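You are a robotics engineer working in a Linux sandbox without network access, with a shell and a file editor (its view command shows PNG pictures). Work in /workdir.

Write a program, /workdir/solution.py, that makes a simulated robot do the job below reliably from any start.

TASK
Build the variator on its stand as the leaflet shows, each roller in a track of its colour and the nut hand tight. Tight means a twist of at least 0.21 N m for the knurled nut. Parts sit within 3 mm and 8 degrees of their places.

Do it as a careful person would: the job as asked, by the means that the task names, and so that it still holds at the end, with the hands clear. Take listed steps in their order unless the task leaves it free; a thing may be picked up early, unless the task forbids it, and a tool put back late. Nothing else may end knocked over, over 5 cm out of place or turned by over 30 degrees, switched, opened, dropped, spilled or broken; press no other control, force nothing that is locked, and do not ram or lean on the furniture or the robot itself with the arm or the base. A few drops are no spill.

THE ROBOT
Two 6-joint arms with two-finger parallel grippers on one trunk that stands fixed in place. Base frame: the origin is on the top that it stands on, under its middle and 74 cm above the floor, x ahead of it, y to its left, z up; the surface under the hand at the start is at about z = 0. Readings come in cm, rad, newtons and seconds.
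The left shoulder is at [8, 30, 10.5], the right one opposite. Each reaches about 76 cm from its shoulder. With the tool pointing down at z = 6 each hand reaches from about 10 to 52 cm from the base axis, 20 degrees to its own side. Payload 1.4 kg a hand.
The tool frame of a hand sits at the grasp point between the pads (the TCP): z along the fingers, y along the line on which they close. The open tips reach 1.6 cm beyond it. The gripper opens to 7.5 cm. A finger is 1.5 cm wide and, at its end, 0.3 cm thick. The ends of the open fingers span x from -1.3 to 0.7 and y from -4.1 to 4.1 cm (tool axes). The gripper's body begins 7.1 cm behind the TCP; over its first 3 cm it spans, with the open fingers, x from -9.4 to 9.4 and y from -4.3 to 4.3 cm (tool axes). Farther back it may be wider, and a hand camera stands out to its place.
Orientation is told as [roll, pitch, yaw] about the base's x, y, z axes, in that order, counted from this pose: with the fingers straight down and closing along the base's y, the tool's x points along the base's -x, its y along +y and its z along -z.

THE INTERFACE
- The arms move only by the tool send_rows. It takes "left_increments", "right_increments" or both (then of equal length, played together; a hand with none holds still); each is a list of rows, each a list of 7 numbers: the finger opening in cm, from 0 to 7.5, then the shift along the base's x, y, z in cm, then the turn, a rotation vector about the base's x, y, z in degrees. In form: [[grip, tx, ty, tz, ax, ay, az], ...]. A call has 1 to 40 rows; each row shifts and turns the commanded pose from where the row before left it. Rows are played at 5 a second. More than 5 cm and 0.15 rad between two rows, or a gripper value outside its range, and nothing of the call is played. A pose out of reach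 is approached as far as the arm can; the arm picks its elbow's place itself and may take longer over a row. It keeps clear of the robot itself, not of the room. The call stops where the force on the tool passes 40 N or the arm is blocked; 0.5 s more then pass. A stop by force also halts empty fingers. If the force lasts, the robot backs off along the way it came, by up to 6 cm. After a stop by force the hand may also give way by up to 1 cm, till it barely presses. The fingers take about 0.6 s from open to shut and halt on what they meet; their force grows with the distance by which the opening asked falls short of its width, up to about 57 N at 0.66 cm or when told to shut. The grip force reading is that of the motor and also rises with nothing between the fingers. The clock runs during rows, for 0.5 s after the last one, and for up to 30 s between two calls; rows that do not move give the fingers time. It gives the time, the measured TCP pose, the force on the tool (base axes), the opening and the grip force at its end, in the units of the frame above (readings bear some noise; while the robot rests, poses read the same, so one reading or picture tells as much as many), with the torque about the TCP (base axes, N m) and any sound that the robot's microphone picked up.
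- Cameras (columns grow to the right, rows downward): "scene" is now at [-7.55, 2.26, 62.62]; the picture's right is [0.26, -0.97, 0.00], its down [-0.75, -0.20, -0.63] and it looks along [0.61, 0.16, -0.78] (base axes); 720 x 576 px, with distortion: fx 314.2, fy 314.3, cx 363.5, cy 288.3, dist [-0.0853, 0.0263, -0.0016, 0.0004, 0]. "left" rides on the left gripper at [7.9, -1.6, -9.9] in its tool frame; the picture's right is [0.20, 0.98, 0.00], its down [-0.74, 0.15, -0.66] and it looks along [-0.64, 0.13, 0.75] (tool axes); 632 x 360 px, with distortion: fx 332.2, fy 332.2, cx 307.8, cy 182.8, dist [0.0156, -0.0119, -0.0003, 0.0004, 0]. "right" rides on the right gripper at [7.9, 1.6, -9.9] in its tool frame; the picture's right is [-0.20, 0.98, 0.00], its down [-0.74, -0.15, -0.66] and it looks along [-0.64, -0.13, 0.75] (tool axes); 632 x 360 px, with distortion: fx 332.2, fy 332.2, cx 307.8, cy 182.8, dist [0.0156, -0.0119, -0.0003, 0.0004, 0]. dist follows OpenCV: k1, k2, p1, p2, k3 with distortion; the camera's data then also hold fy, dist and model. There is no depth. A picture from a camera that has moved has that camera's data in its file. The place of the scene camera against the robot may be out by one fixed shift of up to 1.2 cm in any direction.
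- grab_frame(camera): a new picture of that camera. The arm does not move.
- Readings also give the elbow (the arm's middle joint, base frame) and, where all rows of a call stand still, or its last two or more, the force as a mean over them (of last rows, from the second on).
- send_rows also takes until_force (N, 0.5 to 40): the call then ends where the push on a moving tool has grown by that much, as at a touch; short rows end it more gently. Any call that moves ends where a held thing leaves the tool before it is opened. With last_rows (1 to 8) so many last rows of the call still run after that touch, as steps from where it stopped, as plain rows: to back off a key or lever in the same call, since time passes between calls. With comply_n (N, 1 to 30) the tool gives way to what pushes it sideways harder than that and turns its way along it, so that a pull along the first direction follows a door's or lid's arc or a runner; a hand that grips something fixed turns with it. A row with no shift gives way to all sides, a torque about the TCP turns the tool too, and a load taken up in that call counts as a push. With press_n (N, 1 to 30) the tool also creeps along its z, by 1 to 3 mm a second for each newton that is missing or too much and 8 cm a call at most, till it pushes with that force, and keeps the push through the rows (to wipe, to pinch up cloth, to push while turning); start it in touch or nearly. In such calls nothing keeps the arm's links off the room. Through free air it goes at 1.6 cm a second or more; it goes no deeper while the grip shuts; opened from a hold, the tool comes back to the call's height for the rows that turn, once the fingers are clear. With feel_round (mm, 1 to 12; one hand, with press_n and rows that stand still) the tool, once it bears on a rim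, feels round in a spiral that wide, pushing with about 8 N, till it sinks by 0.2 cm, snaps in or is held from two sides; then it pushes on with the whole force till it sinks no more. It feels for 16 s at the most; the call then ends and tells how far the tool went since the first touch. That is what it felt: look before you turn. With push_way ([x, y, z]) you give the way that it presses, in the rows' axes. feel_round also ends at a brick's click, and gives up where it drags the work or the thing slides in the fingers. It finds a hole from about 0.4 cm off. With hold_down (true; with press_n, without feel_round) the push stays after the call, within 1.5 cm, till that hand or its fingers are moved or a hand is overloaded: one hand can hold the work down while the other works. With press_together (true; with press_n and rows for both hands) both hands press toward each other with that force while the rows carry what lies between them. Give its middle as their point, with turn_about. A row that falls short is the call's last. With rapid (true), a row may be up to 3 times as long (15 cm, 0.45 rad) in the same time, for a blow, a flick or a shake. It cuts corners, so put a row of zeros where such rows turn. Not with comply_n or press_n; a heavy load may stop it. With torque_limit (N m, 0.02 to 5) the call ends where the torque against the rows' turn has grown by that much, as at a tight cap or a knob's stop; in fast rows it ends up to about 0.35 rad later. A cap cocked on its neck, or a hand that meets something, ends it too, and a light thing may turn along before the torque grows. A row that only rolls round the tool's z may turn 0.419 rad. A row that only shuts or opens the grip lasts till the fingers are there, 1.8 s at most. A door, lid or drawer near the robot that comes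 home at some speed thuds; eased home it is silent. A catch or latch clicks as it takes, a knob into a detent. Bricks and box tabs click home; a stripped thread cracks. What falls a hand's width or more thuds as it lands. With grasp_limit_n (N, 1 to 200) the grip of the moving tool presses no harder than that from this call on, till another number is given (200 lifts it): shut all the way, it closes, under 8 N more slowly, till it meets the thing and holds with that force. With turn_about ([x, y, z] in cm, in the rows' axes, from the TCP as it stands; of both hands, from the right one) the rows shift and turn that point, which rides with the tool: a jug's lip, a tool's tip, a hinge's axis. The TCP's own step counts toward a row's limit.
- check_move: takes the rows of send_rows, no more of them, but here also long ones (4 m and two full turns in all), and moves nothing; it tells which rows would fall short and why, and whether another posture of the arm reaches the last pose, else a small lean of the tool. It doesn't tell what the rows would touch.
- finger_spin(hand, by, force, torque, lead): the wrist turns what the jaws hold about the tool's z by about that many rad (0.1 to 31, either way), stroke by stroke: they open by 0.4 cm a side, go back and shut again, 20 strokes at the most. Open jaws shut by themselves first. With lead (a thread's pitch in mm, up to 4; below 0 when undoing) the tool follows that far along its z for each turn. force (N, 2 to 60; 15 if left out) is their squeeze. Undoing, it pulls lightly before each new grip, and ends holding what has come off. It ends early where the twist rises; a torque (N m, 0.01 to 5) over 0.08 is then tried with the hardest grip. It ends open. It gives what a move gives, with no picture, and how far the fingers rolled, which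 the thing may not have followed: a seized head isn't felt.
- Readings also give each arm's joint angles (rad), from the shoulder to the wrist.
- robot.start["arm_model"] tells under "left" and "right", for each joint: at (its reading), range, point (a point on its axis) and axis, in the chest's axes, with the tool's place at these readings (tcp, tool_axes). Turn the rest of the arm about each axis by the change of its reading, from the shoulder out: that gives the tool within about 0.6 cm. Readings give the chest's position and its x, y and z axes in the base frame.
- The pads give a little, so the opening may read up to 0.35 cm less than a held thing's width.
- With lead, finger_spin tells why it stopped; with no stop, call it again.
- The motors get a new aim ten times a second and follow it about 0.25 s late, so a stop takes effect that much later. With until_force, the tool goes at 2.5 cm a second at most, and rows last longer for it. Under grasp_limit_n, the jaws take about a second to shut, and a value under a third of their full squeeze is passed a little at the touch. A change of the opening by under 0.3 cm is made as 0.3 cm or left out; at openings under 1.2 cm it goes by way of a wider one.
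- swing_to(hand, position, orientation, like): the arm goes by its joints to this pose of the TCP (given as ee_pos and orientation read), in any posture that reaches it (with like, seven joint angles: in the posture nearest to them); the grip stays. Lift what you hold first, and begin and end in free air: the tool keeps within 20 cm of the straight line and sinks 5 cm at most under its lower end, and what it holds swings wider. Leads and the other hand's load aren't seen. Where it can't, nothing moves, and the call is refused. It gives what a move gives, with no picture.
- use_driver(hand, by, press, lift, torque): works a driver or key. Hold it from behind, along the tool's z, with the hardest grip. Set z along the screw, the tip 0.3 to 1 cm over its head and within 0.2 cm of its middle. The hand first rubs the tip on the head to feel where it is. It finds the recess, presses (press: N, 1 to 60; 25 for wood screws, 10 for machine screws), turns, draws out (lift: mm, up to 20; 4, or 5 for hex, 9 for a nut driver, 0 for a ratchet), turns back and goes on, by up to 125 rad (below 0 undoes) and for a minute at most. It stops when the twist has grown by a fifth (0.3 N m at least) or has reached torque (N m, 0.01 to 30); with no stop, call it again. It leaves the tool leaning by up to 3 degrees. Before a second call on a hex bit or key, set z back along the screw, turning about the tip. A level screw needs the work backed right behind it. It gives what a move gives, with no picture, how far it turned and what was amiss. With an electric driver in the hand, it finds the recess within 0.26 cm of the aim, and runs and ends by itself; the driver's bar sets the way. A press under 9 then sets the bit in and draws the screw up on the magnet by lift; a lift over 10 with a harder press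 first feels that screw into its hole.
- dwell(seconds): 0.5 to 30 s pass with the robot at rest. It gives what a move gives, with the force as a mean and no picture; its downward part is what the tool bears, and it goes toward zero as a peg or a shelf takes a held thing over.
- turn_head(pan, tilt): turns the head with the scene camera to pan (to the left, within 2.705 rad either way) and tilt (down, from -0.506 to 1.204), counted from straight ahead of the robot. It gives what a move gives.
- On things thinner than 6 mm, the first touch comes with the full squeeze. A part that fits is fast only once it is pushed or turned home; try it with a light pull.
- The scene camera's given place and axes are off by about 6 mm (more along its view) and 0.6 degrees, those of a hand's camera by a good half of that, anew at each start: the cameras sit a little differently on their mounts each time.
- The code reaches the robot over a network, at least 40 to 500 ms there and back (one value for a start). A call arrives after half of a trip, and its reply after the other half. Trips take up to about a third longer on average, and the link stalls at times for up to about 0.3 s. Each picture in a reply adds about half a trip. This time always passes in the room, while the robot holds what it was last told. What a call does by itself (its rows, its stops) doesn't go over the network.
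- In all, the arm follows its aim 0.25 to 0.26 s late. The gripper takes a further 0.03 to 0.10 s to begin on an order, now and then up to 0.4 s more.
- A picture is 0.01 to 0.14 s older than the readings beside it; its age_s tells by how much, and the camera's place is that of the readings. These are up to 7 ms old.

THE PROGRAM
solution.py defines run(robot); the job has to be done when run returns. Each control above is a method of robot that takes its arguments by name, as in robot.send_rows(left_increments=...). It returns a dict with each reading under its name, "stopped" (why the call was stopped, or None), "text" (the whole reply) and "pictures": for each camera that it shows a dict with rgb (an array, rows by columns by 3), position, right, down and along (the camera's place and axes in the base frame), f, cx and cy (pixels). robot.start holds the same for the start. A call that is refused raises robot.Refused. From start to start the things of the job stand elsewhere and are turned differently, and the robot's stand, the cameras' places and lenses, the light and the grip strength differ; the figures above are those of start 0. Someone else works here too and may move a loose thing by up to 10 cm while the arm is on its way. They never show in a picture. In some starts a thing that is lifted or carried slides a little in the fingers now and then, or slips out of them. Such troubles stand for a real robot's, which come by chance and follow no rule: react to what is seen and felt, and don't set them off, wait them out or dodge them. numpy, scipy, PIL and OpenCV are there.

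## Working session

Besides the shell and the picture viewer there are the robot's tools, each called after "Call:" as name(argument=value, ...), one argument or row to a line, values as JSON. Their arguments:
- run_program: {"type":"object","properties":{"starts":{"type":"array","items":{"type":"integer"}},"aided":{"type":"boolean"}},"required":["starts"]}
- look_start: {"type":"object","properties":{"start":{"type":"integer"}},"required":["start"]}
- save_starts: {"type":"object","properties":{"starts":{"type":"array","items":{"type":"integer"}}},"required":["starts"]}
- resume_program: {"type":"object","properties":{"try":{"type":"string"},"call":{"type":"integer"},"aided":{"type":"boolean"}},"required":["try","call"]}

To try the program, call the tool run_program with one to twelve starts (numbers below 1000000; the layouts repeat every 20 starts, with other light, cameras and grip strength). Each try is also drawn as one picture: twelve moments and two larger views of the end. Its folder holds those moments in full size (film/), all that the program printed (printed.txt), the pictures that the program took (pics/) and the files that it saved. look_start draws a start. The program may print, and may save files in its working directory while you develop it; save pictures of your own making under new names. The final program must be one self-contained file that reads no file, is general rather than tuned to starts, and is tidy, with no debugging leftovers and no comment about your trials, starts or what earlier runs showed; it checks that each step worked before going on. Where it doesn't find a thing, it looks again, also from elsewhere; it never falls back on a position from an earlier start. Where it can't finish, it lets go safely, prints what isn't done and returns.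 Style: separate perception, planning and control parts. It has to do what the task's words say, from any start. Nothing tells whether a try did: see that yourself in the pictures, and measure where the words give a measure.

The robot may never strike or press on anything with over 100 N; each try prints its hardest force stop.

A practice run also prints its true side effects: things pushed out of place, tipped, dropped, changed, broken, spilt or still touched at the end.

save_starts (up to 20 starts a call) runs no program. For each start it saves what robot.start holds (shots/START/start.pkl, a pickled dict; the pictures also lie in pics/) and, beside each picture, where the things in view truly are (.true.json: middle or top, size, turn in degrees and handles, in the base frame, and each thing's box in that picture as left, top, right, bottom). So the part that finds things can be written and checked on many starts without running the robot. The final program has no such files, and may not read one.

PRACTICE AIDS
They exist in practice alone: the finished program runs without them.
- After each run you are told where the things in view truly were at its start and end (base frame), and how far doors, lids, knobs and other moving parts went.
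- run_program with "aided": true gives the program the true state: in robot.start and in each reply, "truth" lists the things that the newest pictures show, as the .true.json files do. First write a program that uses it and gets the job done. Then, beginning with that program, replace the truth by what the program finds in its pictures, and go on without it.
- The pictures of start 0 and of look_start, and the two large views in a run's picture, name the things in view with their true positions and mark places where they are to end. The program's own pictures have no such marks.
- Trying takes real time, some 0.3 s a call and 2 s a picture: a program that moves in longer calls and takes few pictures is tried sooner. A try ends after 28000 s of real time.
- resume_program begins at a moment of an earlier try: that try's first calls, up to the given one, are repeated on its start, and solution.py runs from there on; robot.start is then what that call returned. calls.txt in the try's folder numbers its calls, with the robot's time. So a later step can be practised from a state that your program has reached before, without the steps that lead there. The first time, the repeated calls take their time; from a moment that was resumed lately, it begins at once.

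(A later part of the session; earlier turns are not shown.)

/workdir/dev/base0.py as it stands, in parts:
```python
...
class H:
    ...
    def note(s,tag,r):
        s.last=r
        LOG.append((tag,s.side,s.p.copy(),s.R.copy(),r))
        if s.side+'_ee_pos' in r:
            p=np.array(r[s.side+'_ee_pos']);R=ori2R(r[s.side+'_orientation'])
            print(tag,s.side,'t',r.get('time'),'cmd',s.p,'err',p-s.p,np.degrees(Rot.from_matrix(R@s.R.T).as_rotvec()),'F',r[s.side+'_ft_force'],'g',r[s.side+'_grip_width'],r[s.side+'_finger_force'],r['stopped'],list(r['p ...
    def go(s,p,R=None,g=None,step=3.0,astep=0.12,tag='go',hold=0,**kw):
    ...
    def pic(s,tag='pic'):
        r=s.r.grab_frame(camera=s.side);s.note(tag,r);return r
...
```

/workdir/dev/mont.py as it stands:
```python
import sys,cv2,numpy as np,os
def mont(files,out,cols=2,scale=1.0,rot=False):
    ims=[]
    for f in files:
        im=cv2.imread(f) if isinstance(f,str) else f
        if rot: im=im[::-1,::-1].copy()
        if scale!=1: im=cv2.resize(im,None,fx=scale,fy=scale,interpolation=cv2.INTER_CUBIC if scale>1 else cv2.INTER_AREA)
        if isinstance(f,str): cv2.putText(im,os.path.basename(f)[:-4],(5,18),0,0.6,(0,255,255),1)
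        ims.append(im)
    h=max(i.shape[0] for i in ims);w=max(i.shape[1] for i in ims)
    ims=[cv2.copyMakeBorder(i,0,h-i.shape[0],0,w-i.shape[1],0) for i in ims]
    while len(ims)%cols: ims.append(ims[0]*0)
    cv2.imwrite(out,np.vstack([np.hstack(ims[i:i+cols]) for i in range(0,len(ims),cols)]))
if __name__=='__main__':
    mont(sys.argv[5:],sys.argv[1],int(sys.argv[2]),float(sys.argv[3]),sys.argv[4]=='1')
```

Call:
run_program(
  starts=[13],
  aided=true,
)

```text
start 13: the program ran to its end; ended at 140 s after 97 calls; force stops 0; side effects: none; picture: runs/004_start13/film.png
truly, at the start (base frame, cm): variator stand middle [30.1, -2.9, 4.6], turned -91.0 degrees; steel bush middle [23.1, 17.3, 2.9], turned -73.0 degrees; pulley face middle [42.1, 17.5, 3.9], turned -89.0 degrees; ramp plate middle [31.8, 33.8, 2.2], turned 37.0 degrees; red roller middle [45.5, -19.0, 1.9], turned 0.0 degrees; blue roller middle [38.5, -19.0, 1.9], turned 0.0 degrees; red roller middle [45.5, -26.0, 1.9], turned 0.0 degrees; blue roller middle [38.5, -26.0, 1.9], turned 0.0 degrees; red roller middle [45.5, -33.0, 1.9], turned 0.0 degrees; blue roller middle [38.5, -33.0, 1.9], turned 0.0 degrees; slide piece middle [30.6, -14.4, 1.7], turned 149.0 degrees; slide piece middle [25.9, -18.7, 1.7], turned 123.0 degrees; slide piece middle [24.6, -30.1, 1.7], turned 39.0 degrees; knurled nut middle [31.6, -33.6, 1.7], turned 92.0 degrees; roller parts board middle [36.0, -27.5, 0.8], turned -90.0 degrees; pulley parts board middle [35.5, 21.8, 1.8], turned -89.0 degrees
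truly, at the end (base frame, cm): variator stand middle [30.1, -2.9, 4.6], turned -91.0 degrees; steel bush middle [23.1, 17.3, 2.9], turned -73.0 degrees; pulley face middle [42.1, 17.5, 3.9], turned -88.0 degrees; ramp plate middle [31.8, 33.8, 2.2], turned 37.0 degrees; red roller middle [45.1, -18.8, 1.9], turned 0.0 degrees; blue roller middle [38.1, -18.9, 1.9], turned 1.0 degrees; red roller middle [45.3, -25.8, 1.9], turned 1.0 degrees; blue roller middle [38.3, -25.9, 1.9], turned 1.0 degrees; red roller middle [45.3, -32.8, 1.9], turned 1.0 degrees; blue roller middle [38.3, -32.9, 1.9], turned 1.0 degrees; slide piece middle [30.3, -14.4, 1.7], turned 150.0 degrees; slide piece middle [25.6, -18.7, 1.7], turned 123.0 degrees; slide piece middle [24.4, -30.1, 1.7], turned 39.0 degrees; knurled nut middle [31.4, -33.6, 1.7], turned 93.0 degrees; roller parts board middle [35.8, -27.4, 0.8], turned -89.0 degrees; pulley parts board middle [35.5, 21.8, 1.8], turned -89.0 degrees
.25] [ 0.18 -0.26 -0.37] F [-0.4, 0.4, -0.2] g 7.49 0.1 None []
go right t 82.9 cmd [24.1 -9.9 12. ] err [-0.03 -0.05 -0.05] [-0.04 -0.34  0.18] F [-1.8, -0.4, -0.1] g 7.49 0.0 None []
go right t 84.4 cmd [ 25.9 -18.7  10. ] err [-0.08  0.14  0.06] [-0.01 -0.21  0.2 ] F [2.1, 1.1, 0.7] g 7.49 0.1 None []
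go right t 85.8 cmd [ 25.9 -18.7   3.2] err [0.06 0.14 0.14] [ 0.1  -0.41  0.2 ] F [-0.3, 0.4, -0.3] g 7.49 0.0 None []
go right t 88.4 cmd [ 25.9 -18.7   3.2] err [ 0.15  0.01 -0.08] [-0.08  0.14 -0.28] F [0.4, 0.3, -0.2] g 7.49 0.0 None []
go right t 91.0 cmd [ 25.9 -18.7   3.2] err [ 0.12  0.08 -0.04] [ 0.14 -0.25 -0.19] F [0.1, -0.1, 0.8] g 7.49 0.0 None []
go right t 96.1 cmd [ 25.9 -18.7   3.2] err [ 0.04  0.07 -0.1 ] [-0.28  0.08  0.23] F [0.7, 0.4, 0.3] g 7.49 0.1 None []
go right t 98.7 cmd [ 25.9 -18.7   3.2] err [ 0.02  0.12 -0.01] [-0.23  0.06  0.19] F [0.4, 0.0, -0.1] g 7.49 0.0 None []
go right t 102.6 cmd [ 25.9 -18.7   3.4] err [0.21 0.22 0.1 ] [ 0.49 -0.88 -0.6 ] F [-0.7, 0.2, 0.9] g 7.49 0.1 None []
go right t 105.6 cmd [ 25.9 -18.7   3.4] err [ 0.03  0.16 -0.03] [ 0.13 -0.02  0.15] F [0.5, 0.0, -0.2] g 7.49 0.0 None []
go right t 108.5 cmd [ 25.9 -18.7   5.4] err [ 0.03  0.09 -0.02] [ 0.25 -0.01 -0.15] F [0.0, 0.0, -0.3] g 7.49 0.0 None []
go right t 113.3 cmd [ 25.9 -18.7   5.4] err [0.11 0.05 0.01] [-0.28 -0.45  0.16] F [-1.3, 0.3, 0.7] g 7.49 0.2 None []
go right t 115.4 cmd [ 31.6 -33.6   8. ] err [-0.14  0.17 -0.14] [ 0.28 -0.04 -0.19] F [-2.4, 1.1, -0.1] g 7.49 0.0 None []
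go right t 116.7 cmd [ 31.6 -33.6   3.2] err [0.12 0.14 0.03] [-0.03 -0.23 -0.07] F [0.1, 0.1, 0.0] g 7.49 0.0 None []
go right t 118.9 cmd [ 31.6 -33.6   3.4] err [0.02 0.14 0.03] [ 0.07 -0.22 -0.02] F [1.5, -0.1, -0.6] g 7.49 0.0 None []
go right t 121.8 cmd [ 31.6 -33.6   3.4] err [ 0.04  0.06 -0.11] [-0.09  0.1  -0.07] F [0.4, 0.6, 0.5] g 7.49 0.0 None []
go right t 124.0 cmd [ 38.5 -26.    8. ] err [-0.03 -0.06 -0.06] [-0.17 -0.02 -0.03] F [-3.8, -1.3, -0.9] g 7.49 0.1 None []
go right t 125.4 cmd [ 38.5 -26.    4.9] err [ 0.09 -0.04  0.06] [-0.02 -0.29 -0.03] F [2.9, 0.2, 1.3] g 7.49 0.2 None []
go right t 129.4 cmd [ 38.5 -26.    4.9] err [-0.04  0.08 -0.14] [-0.19  0.15 -0.3 ] F [-0.4, 1.0, -0.2] g 7.49 0.0 None []
go right t 135.9 cmd [ 38.5 -26.    4.9] err [ 0.02  0.17 -0.18] [-0.26  0.2   0.25] F [0.8, 0.2, 0.5] g 7.49 0.1 None []
go right t 139.9 cmd [ 38.5 -26.    4.9] err [ 0.07  0.02 -0.17] [-0.09  0.31 -0.34] F [0.6, 1.2, 1.0] g 7.49 0.2 None []
```

```bash
cd /workdir; F=($(ls runs/004_start13/pics/*left.png)); echo ${#F[@]}; python3 dev/mont.py tmp/a.png 2 1.25 1 ${F[@]:1:8}; python3 dev/mont.py tmp/b.png 2 1.25 1 ${F[@]:10:8}
```

```text
24
```

View /workdir/tmp/a.png

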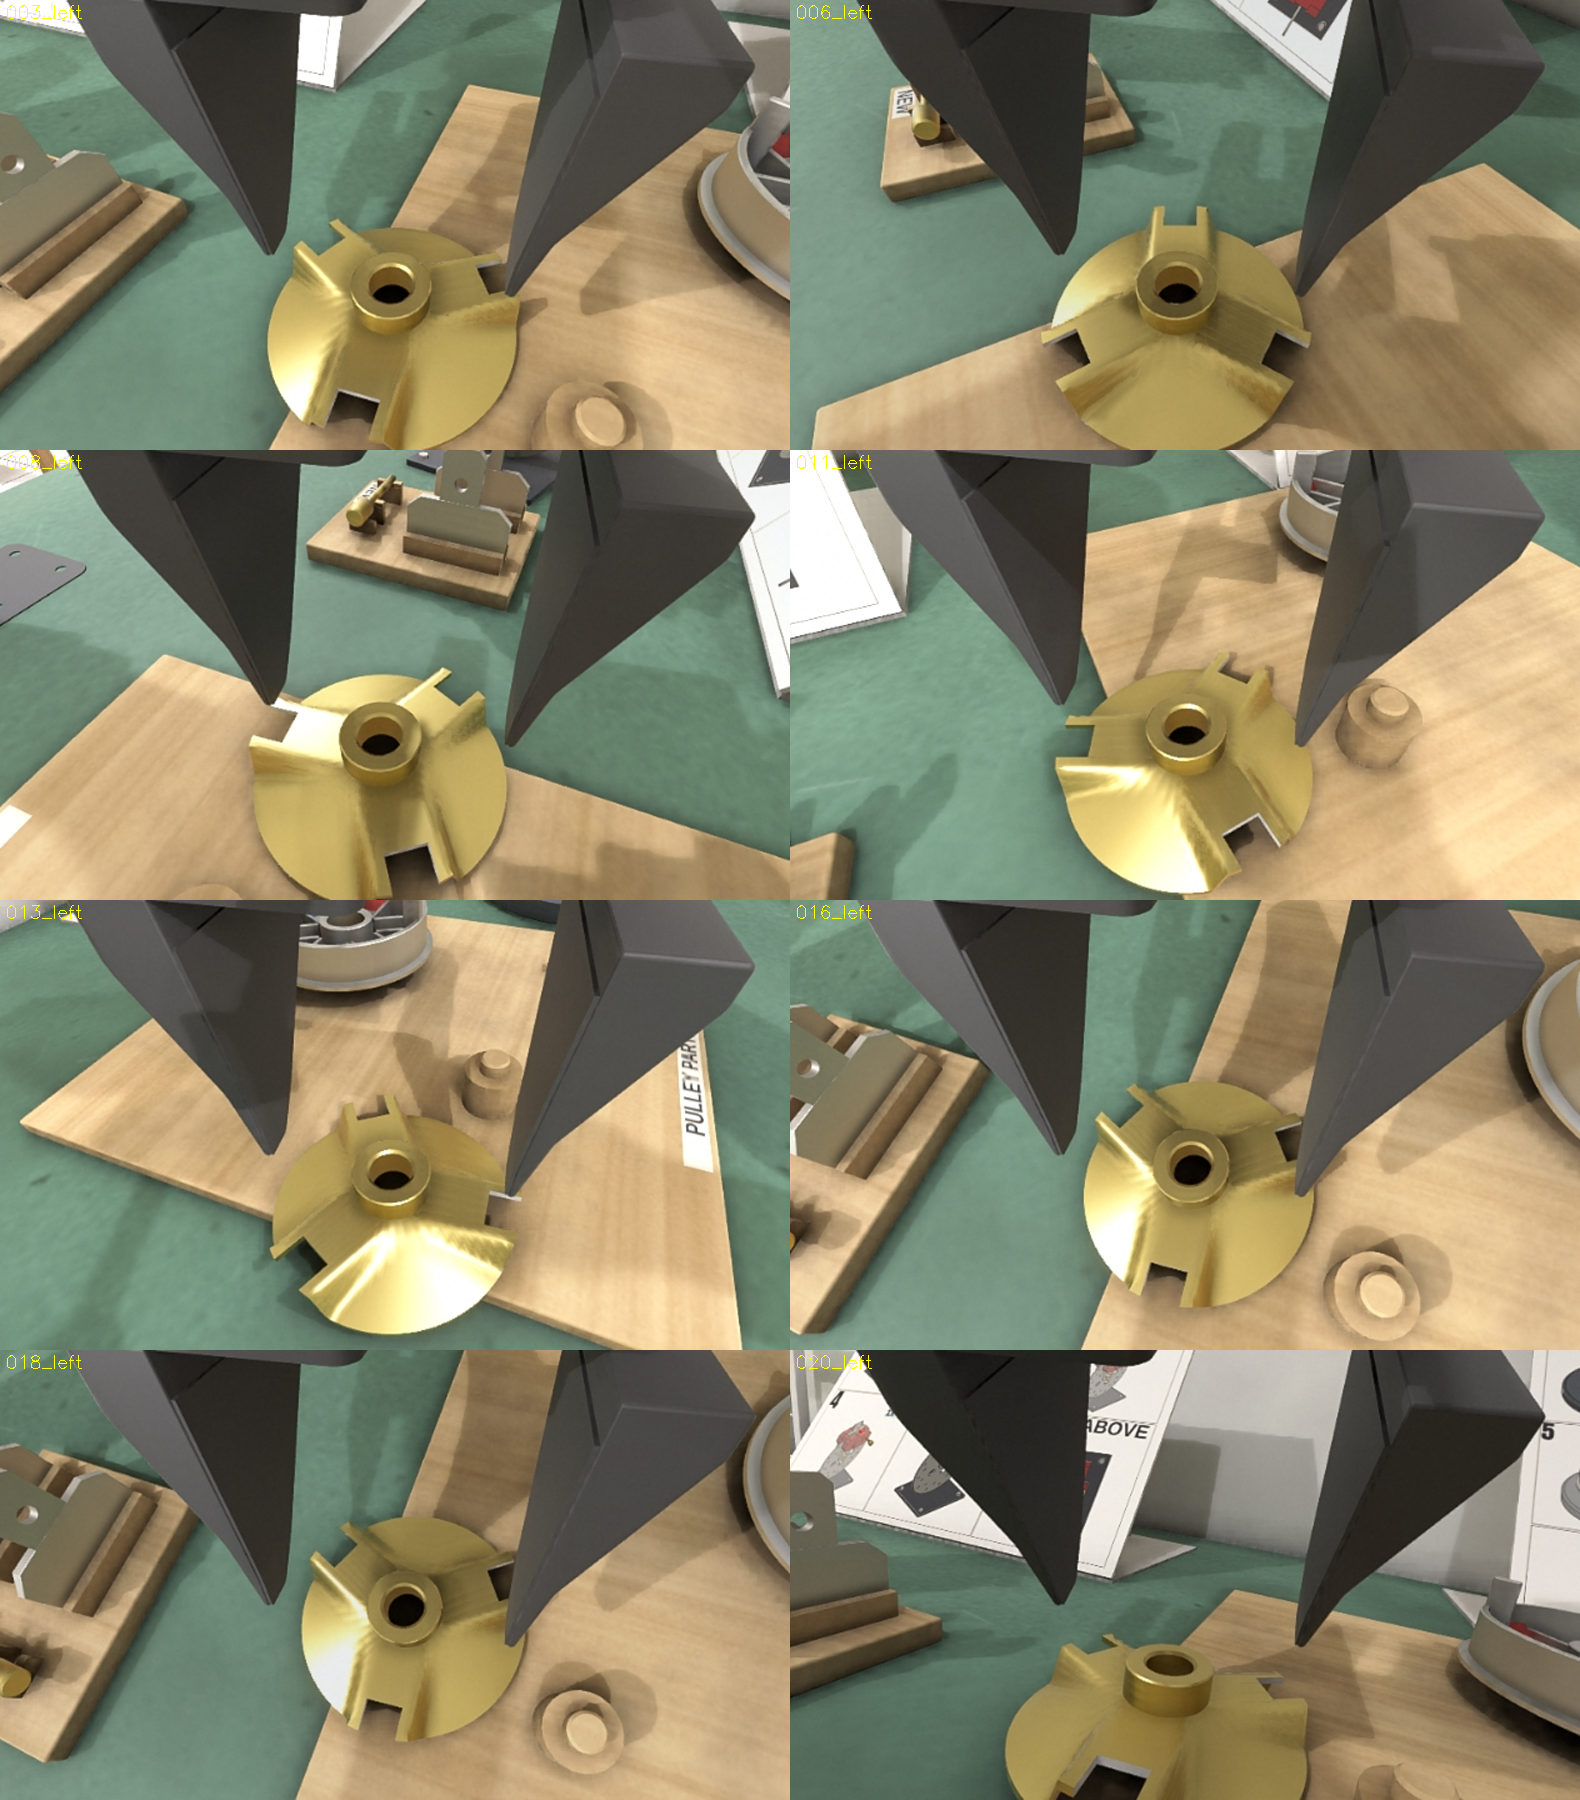

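View /workdir/tmp/b.png

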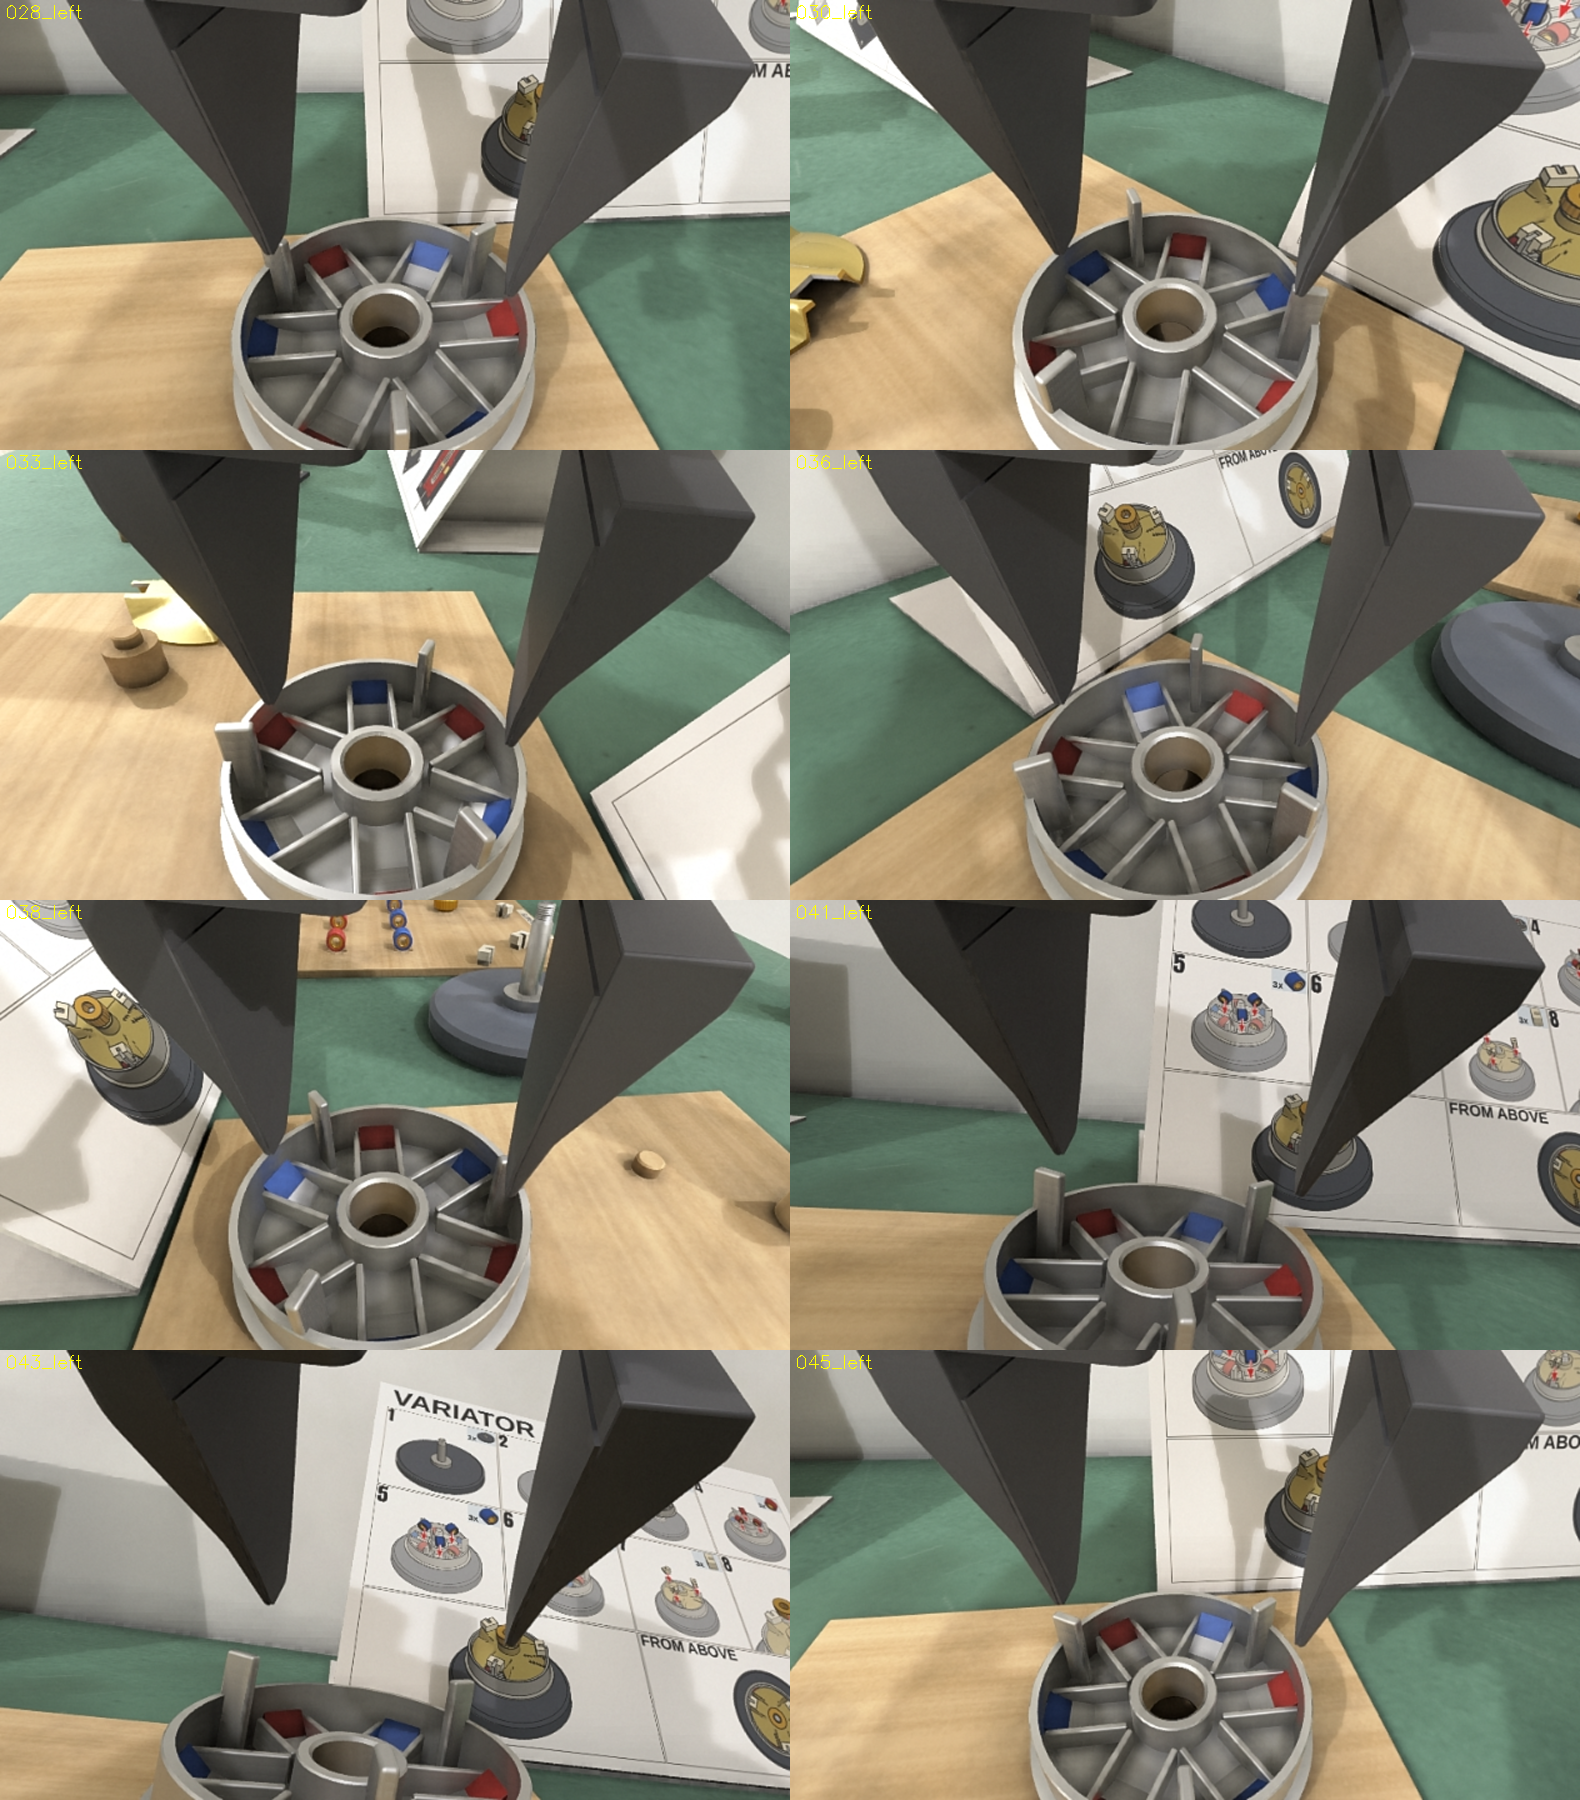

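```bash
cd /workdir; F=($(ls runs/004_start13/pics/*left.png)); G=($(ls runs/004_start13/pics/*right.png)); echo ${G[@]}|tr ' ' '\n'|xargs -n1 basename|tr '\n' ' '; python3 dev/mont.py tmp/a.png 2 1 1 ${F[@]:21:3} ${G[@]:1:4} ${F[19]}; python3 - <<EOF
import cv2,sys,glob
sys.path.insert(0,'dev')
from mont import mont
G=sorted(glob.glob('runs/004_start13/pics/*right.png'))
mont([cv2.imread(g)[90:230,230:390] for g in G[5:21]],'tmp/b.png',4,2.4,True)
EOF
```

```text
000_right.png 066_right.png 068_right.png 071_right.png 074_right.png 079_right.png 082_right.png 084_right.png 087_right.png 089_right.png 092_right.png 094_right.png 097_right.png 099_right.png 103_right.png 105_right.png 108_right.png 111_right.png 114_right.png 116_right.png 119_right.png 
```

View /workdir/tmp/a.png

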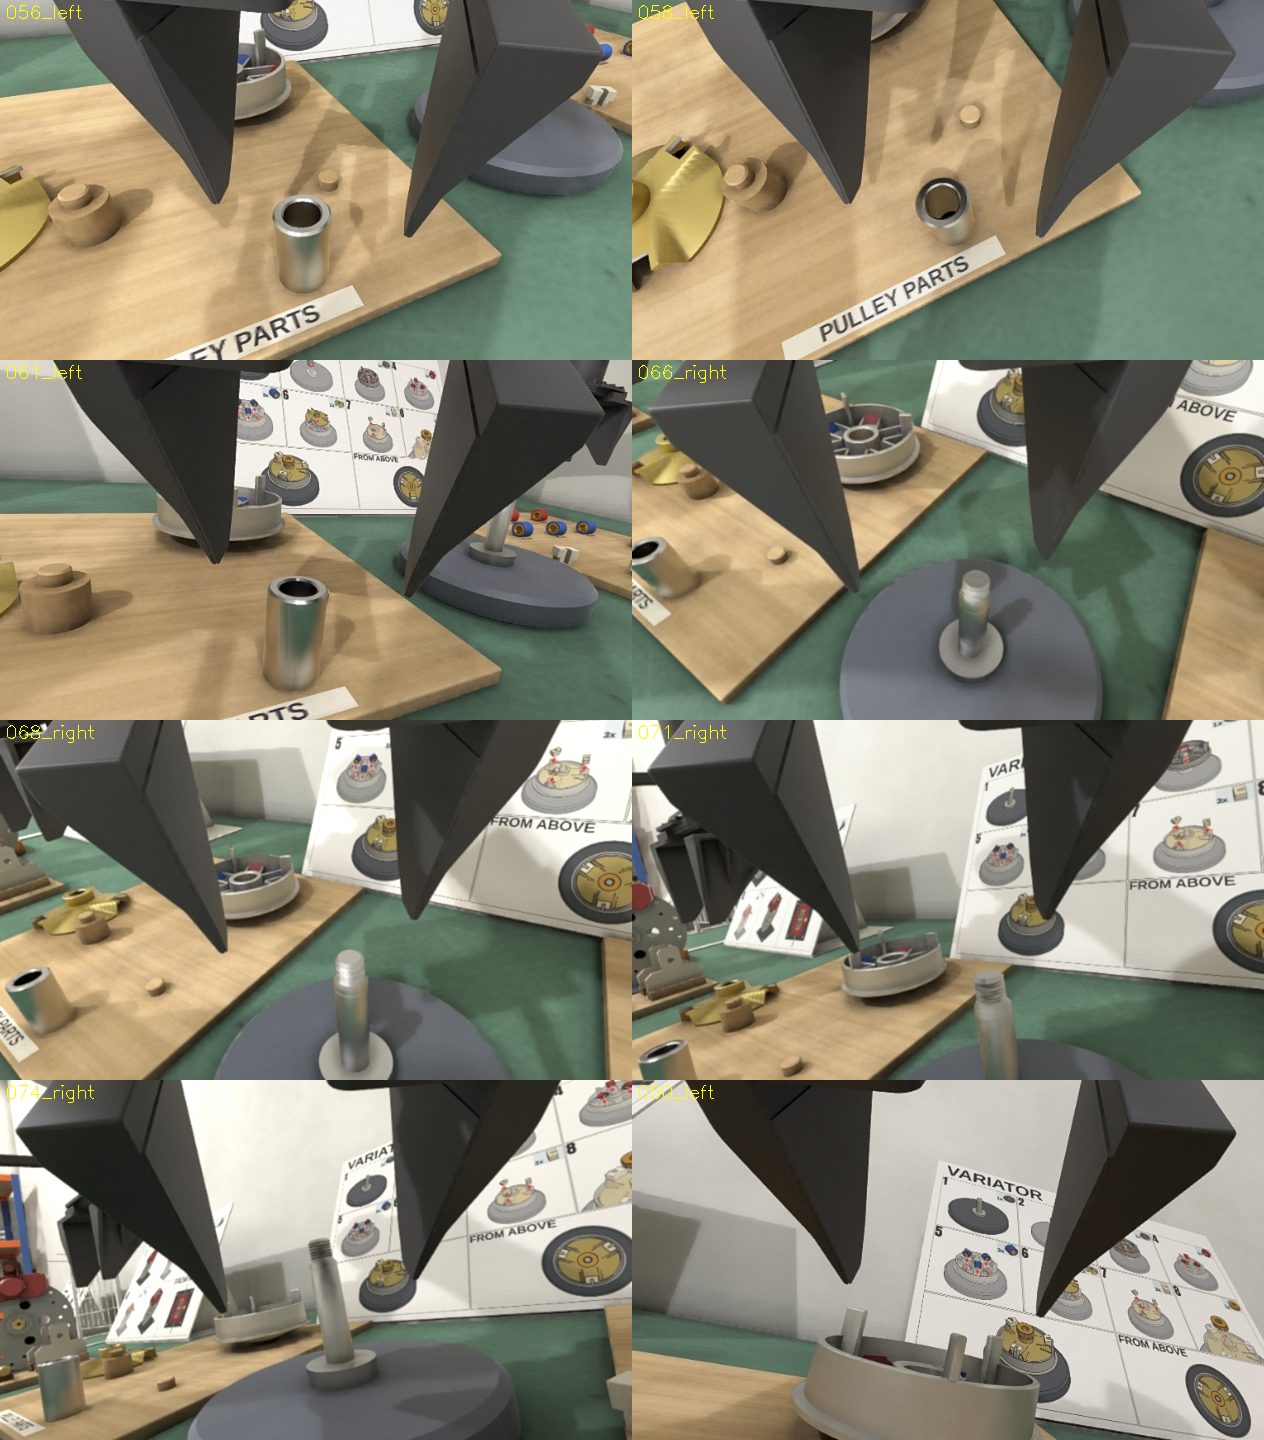

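View /workdir/tmp/b.png

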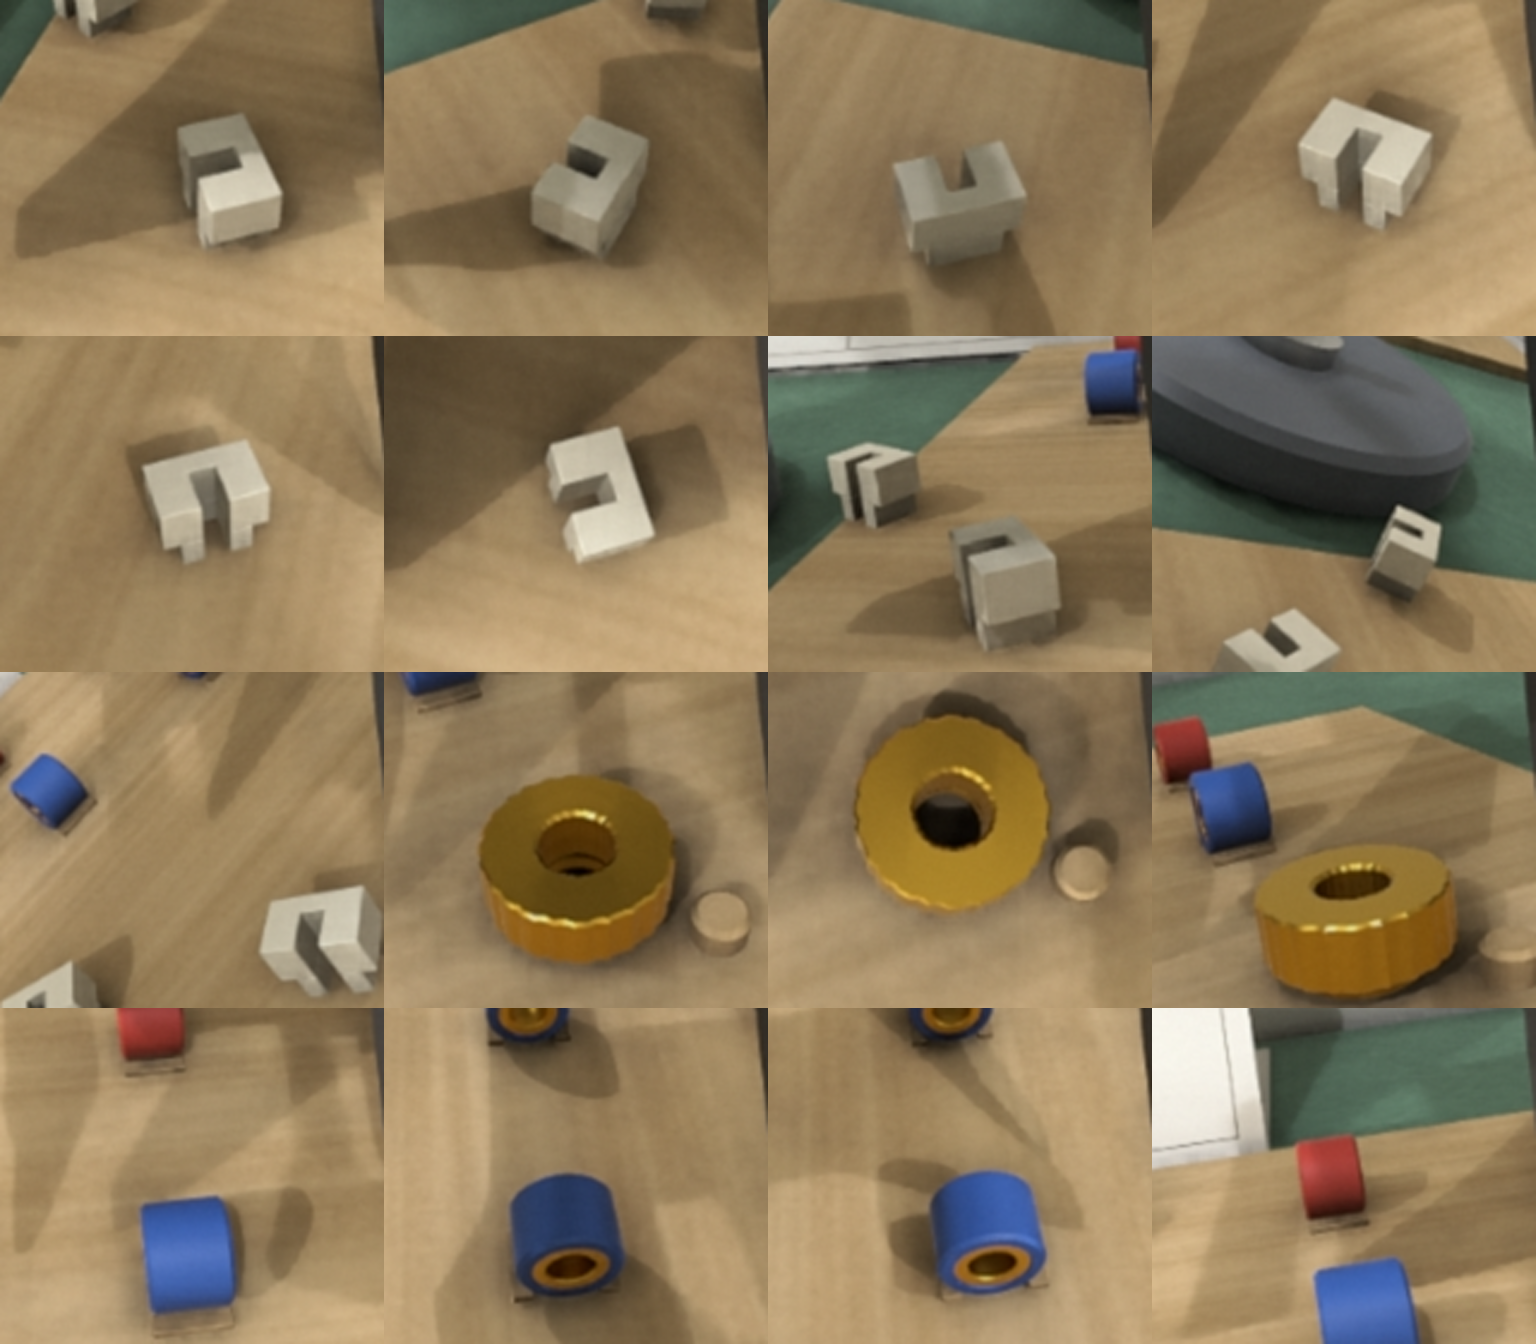

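```bash
cd /workdir/dev; cat > vis0.py <<'EOF'
import numpy as np, cv2, pickle
from scipy.spatial.transform import Rotation as Rot
np.set_printoptions(precision=2,suppress=True,linewidth=200)
def rv(v): return Rot.from_rotvec(np.asarray(v,float)).as_matrix()
def T(R=np.eye(3),p=(0,0,0)):
    M=np.eye(4);M[:3,:3]=R;M[:3,3]=p;return M
inv=np.linalg.inv
def ap(M,P): return P@M[:3,:3].T+M[:3,3]
class View:
    def __init__(s,pic):
        s.rgb=pic['rgb'];s.f=np.array([pic['f'],pic.get('fy',pic['f'])]);s.c=np.array([pic['cx'],pic['cy']]);s.dist=np.array(pic.get('dist',[0]*5),float)
        R=np.c_[pic['right'],pic['down'],pic['along']];R=Rot.from_matrix(R).as_matrix()
        s.pose=T(R,pic['position'])
        im=cv2.GaussianBlur(s.rgb.astype(np.float32),(0,0),0.7)
        lg=np.log(im+20)
        ch=np.dstack([lg.mean(2),2*(lg[...,0]-lg[...,1]),1.5*(0.5*(lg[...,0]+lg[...,1])-lg[...,2])])
        s.gx=cv2.Scharr(ch,-1,1,0)/32;s.gy=cv2.Scharr(ch,-1,0,1)/32
    def proj(s,P):
        x=P[...,:2]/np.maximum(P[...,2:],1e-3);r2=(x**2).sum(-1,keepdims=True);r2=np.minimum(r2,3);k1,k2,p1,p2,k3=s.dist
        a,b=x[...,:1],x[...,1:]
        x=x*(1+k1*r2+k2*r2**2)+np.concatenate([2*p1*a*b+p2*(r2+2*a*a),p1*(r2+2*b*b)+2*p2*a*b],-1)
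        return x*s.f+s.c
    def resp(s,uv,n):
        m=uv.astype(np.float32)
        gx=cv2.remap(s.gx,m[...,0],m[...,1],cv2.INTER_LINEAR);gy=cv2.remap(s.gy,m[...,0],m[...,1],cv2.INTER_LINEAR)
        a=((gx*n[...,:1]+gy*n[...,1:])**2).sum(-1);tot=(gx**2+gy**2).sum(-1)+1e-9
        g=np.sqrt(a)*(a/tot)**2
        return g
def circle(r,z,n=60,a0=0,a1=2*np.pi):
    a=a0+(np.arange(n)+.5)/n*(a1-a0)
    return np.c_[r*np.cos(a),r*np.sin(a),np.full(n,z)],np.c_[-np.sin(a),np.cos(a),np.zeros(n)]
def seg(a,b,n=6):
    a=np.array(a,float);b=np.array(b,float);t=(np.arange(n)+.5)/n
    return a+t[:,None]*(b-a),np.tile((b-a)/np.linalg.norm(b-a),(n,1))
def limbs(r,z0,z1,eye,n=8):
    d=np.hypot(eye[0],eye[1]);a=np.arctan2(eye[1],eye[0]);b=np.arccos(min(r/d,0.999))
    return [seg([r*np.cos(a+k*b),r*np.sin(a+k*b),z0],[r*np.cos(a+k*b),r*np.sin(a+k*b),z1],n) for k in(1,-1)]
def turn(es,n,a0=0):
    out=[]
    for k in range(n):
        R=rv([0,0,a0+2*np.pi*k/n]);out+=[(p@R.T,t@R.T) for p,t in es]
    return out
def cat(es): return np.vstack([e[0] for e in es]),np.vstack([e[1] for e in es])
def fold(P,n,a0=0):
    a=np.arctan2(P[...,1],P[...,0])-a0;r=np.hypot(P[...,0],P[...,1]);a=(a+np.pi/n)%(2*np.pi/n)-np.pi/n
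    return r*np.cos(a),np.abs(r*np.sin(a))
def visible(solid,P,eye):
    d=eye-P;d/=np.linalg.norm(d,axis=1)[:,None]
    t=np.arange(0.15,9,0.08)
    return ~solid(P[:,None]+t[:,None]*d[:,None]).any(1)
def fingermask(v,side):
    g=v.rgb.astype(float);m=np.zeros(g.shape[:2],np.uint8)
    if side=='left':
        polys=[[(405,150),(420,155),(550,300),(575,360),(300,360),(300,330),(385,330),(390,170)],[(212,115),(232,120),(205,290),(200,360),(20,360),(15,300),(150,185)]]
    else:
        polys=[[(405,115),(390,125),(440,330),(440,360),(600,360),(600,290),(450,170)],[(212,150),(232,155),(250,325),(320,330),(320,360),(50,360),(90,290)]]
    for p in polys: cv2.fillPoly(m,[np.array(p)],1)
    return m
def prep(v,model,prm,M):
    eye=inv(M)[:3,3];P,Tn=model.edges(prm,eye)
    vis=visible(lambda X:model.solid(prm,X),P,eye)
    uv=v.proj(ap(M,P));h,w=v.rgb.shape[:2]
    ins=(uv[:,0]>3)&(uv[:,0]<w-4)&(uv[:,1]>3)&(uv[:,1]<h-4)
    vis&=ins
    if getattr(v,'mask',None) is not None:
        q=np.clip(np.round(uv).astype(int),0,[w-1,h-1]);vis&=v.mask[q[:,1],q[:,0]]==0
    t=v.proj(ap(M,P+0.01*Tn))-uv;t/=np.linalg.norm(t,axis=1)[:,None]+1e-12
    return P,vis,uv,np.c_[-t[:,1],t[:,0]]
def delta(x): return T(rv(x[3:]),x[:3])
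def cem(v,model,prm,M,sig,iters=12,n=300,seed=0,g0=0.04):
    rng=np.random.default_rng(seed);sig=np.array(sig,float)
    c=np.array(model.mid)
    for it in range(iters):
        P,vis,uv,nr=prep(v,model,prm,M);P=P[vis];nr=nr[vis]
        X=rng.normal(size=(n,6))*sig;X[0]=0
        Rs=Rot.from_rotvec(X[:,3:]).as_matrix()
        Q=np.einsum('nij,pj->npi',Rs,P-c)+c
        Q=ap(M,Q)+X[:,None,:3]
        g=v.resp(v.proj(Q),nr[None]);sc=(g/(g+g0)).mean(1)
        o=np.argsort(-sc)[:10];x=X[o[0]]
        M=T(p=x[:3])@M@T(p=c)@T(rv(x[3:]))@T(p=-c)
        sig=sig*0.78
    return M,sc.max()
def match(v,uv,nr,W):
    s=np.arange(-W,W+.01,0.25)
    g=v.resp(uv[:,None]+s[:,None]*nr[:,None],nr[:,None])
    pk=np.zeros_like(g,bool);pk[:,1:-1]=(g[:,1:-1]>=g[:,:-2])&(g[:,1:-1]>g[:,2:])
    w=g*pk*np.exp(-0.5*(s/(0.6*W))**2);k=w.argmax(1);i=np.arange(len(k));ok=w[i,k]>0
    gg=g[i,k]
    return s[k],ok*gg/(gg+0.04)
def refine(v,model,prm,M,Ws=(4,3,3,2,2)):
    for W in Ws:
        P,vis,uv,nr=prep(v,model,prm,M);P,uv,nr=P[vis],uv[vis],nr[vis]
        d,w=match(v,uv,nr,W)
        J=np.stack([((v.proj(ap(M@delta(np.eye(6)[k]*1e-4),P))-uv)*nr).sum(1)/1e-4 for k in range(6)],1)
        x=np.zeros(6)
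        for _ in range(5):
            ww=w/(1+((d-J@x)/(W/4))**2)
            x=np.linalg.solve(J.T@(J*ww[:,None])+np.diag([1,1,1,50,50,50]),J.T@(ww*d))
        M=M@delta(x)
    return M
def bundle(vs,Ms,model,prm,free,W=3,iters=4,damp=30):
    prm=dict(prm);nf=len(free)
    for it in range(iters):
        blocks=[]
        for v,M in zip(vs,Ms):
            P,vis,uv,nr=prep(v,model,prm,M);eye=inv(M)[:3,3]
            uv,nr=uv[vis],nr[vis];d,w=match(v,uv,nr,W)
            J=[((v.proj(ap(M@delta(np.eye(6)[k]*1e-4),P[vis]))-uv)*nr).sum(1)/1e-4 for k in range(6)]
            K=[((v.proj(ap(M,model.edges({**prm,k:prm[k]+1e-4},eye)[0][vis]))-uv)*nr).sum(1)/1e-4 for k in free]
            blocks.append((np.stack(J,1),np.stack(K,1),d,w))
        n=6*len(vs)+nf;x=np.zeros(n)
        for _ in range(5):
            A=np.diag(np.r_[np.tile([1.,1,1,50,50,50],len(vs)),np.full(nf,damp)]);b=np.zeros(n);rs=[]
            for i,(J,K,d,w) in enumerate(blocks):
                idx=np.r_[6*i:6*i+6,n-nf:n];JJ=np.c_[J,K];r=d-JJ@x[idx];ww=w/(1+(r/(W/4))**2)
                A[np.ix_(idx,idx)]+=JJ.T@(JJ*ww[:,None]);b[idx]+=JJ.T@(ww*d);rs.append(np.abs(r[w>0.3]))
            x=np.linalg.solve(A,b)
        Ms=[M@delta(x[6*i:6*i+6]) for i,M in enumerate(Ms)]
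        for k,dx in zip(free,x[n-nf:]): prm[k]+=dx
    print('med res',np.median(np.concatenate(rs)),{k:round(float(x),3) for k,x in prm.items()})
    return Ms,prm
def draw(v,model,prm,M,scale=3,box=None,pad=12):
    P,vis,uv,nr=prep(v,model,prm,M)
    im=cv2.resize(v.rgb[...,::-1],None,fx=scale,fy=scale,interpolation=cv2.INTER_CUBIC)
    for p in uv[vis]: cv2.circle(im,tuple(np.round(((p+.5)*scale-.5)*16).astype(int)),18,(255,0,255),-1,cv2.LINE_AA,4)
    lo=np.maximum(uv[vis].min(0)-pad,0).astype(int)*scale;hi=(uv[vis].max(0)+pad).astype(int)*scale
    return im[lo[1]:hi[1],lo[0]:hi[0]][::-1,::-1].copy()
def load(run):
    L=pickle.load(open(f'/workdir/runs/{run}/log.pkl','rb'));out=[];last=None
    for tag,side,p,R,r in L:
        if 'time' in r: last=r
        if r['pictures'] and side in r['pictures']:
            v=View(r['pictures'][side]);v.side=side;v.read=last;v.truth=r.get('truth');v.mask=fingermask(v,side);v.tag=tag;out.append(v)
    return out
EOF
cat > models0.py <<'EOF'
from vis0 import *
def rz(P): return np.hypot(P[...,0],P[...,1]),P[...,2]
class Pulley:
    mid=(0,0,3)
    prm=dict(rf=5.6,zf=1.1,ro=5.1,ri=4.9,zr=3.3,ho=1.6,hi=1.25,zh=3.2,r0=3.9,r1=5.0,t=0.15,zt=4.9,wi=0.85,wo=1.05,zw=2.3,zb=1.3,pr0=3.9,pz0=1.7,pr1=4.7,pz1=2.3,pw=0.75)
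    @staticmethod
    def edges(p,eye):
        g=type('p',(),p)
        es=[circle(g.rf,g.zf,70),circle(g.ro,g.zr,90),circle(g.ri,g.zr,90),circle(g.ho,g.zh,40),circle(g.hi,g.zh,40),circle(g.ro,g.zb,60)]
        rib=[seg([g.r0,s*g.t,g.zt],[g.r1,s*g.t,g.zt],4) for s in(1,-1)]+[seg([r,s*g.t,g.zr],[r,s*g.t,g.zt],5) for s in(1,-1) for r in(g.r0,g.r1)]+[seg([r,-g.t,g.zt],[r,g.t,g.zt],1) for r in (g.r0,g.r1)]
        es+=turn(rib,3)
        es+=turn([seg([2.1,s*w,g.zw],[4.5,s*w,g.zw],8) for s in(1,-1) for w in(g.wi,g.wo)]+[seg([g.pr0,-g.pw,g.pz0],[g.pr0,g.pw,g.pz0],4),seg([g.pr1,-g.pw,g.pz1],[g.pr1,g.pw,g.pz1],4)],6,np.pi/6)
        return cat(es)
    @staticmethod
    def solid(p,P):
        g=type('p',(),p);r,z=rz(P);e=0.03
        x,y=fold(P,3);u,w=fold(P,6,np.pi/6)
        return (z>0)&(((r<g.rf-e)&(z<g.zf-e)&(z>g.zf-.3))|((r<g.ro-e)&(r>g.ri+e)&(z<g.zr-e))|((r<g.ho-e)&(r>g.hi+e)&(z<g.zh-e))|((x>g.r0+e)&(x<g.r1-e)&(y<g.t-e)&(z<g.zt-e))|((w>g.wi+e)&(w<g.wo-e)&(z<g.zw-e)&(r<g.ro)&(r>g.ho)))
EOF
cat > f1.py <<'EOF'
from models0 import *
from mont import mont
vs=load('004_start13')[9:20]
vs=[vs[i] for i in (0,1,2,3,4,5,7,8,10)]
W=T(rv([0,0,np.radians(-89-90)]),[42.1,17.5,1.4])
Ms=[];prm=Pulley.prm
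for v in vs:
    M=inv(v.pose)@W
    best=max((cem(v,Pulley,prm,M,[.5,.5,.4,.04,.04,.05],seed=k) for k in range(3)),key=lambda x:x[1])
    Ms.append(best[0]);print(best[1],(v.pose@best[0])[:3,3])
mont([draw(v,Pulley,prm,M,2) for v,M in zip(vs,Ms)][:6],'../tmp/a.png',3)
pickle.dump(Ms,open('../tmp/Ms.pkl','wb'))
EOF
time python3 f1.py
```

```text
0.5962049743979222 [41.72 18.1   1.91]
0.6172436897252158 [41.28 17.92  1.89]
0.6141663788858579 [41.2  17.39  1.76]
0.5869542307130539 [42.39 17.92  1.79]
0.6028671382738438 [42.59 17.37  1.88]
0.6156942265606254 [41.69 18.23  1.58]
0.6297098744904581 [41.63 18.14  1.98]
0.6093022528230378 [41.68 18.08  1.41]
0.6177133385898735 [41.8  18.41  2.02]
real	0m19.224s
user	0m19.258s
sys	0m0.714s
```

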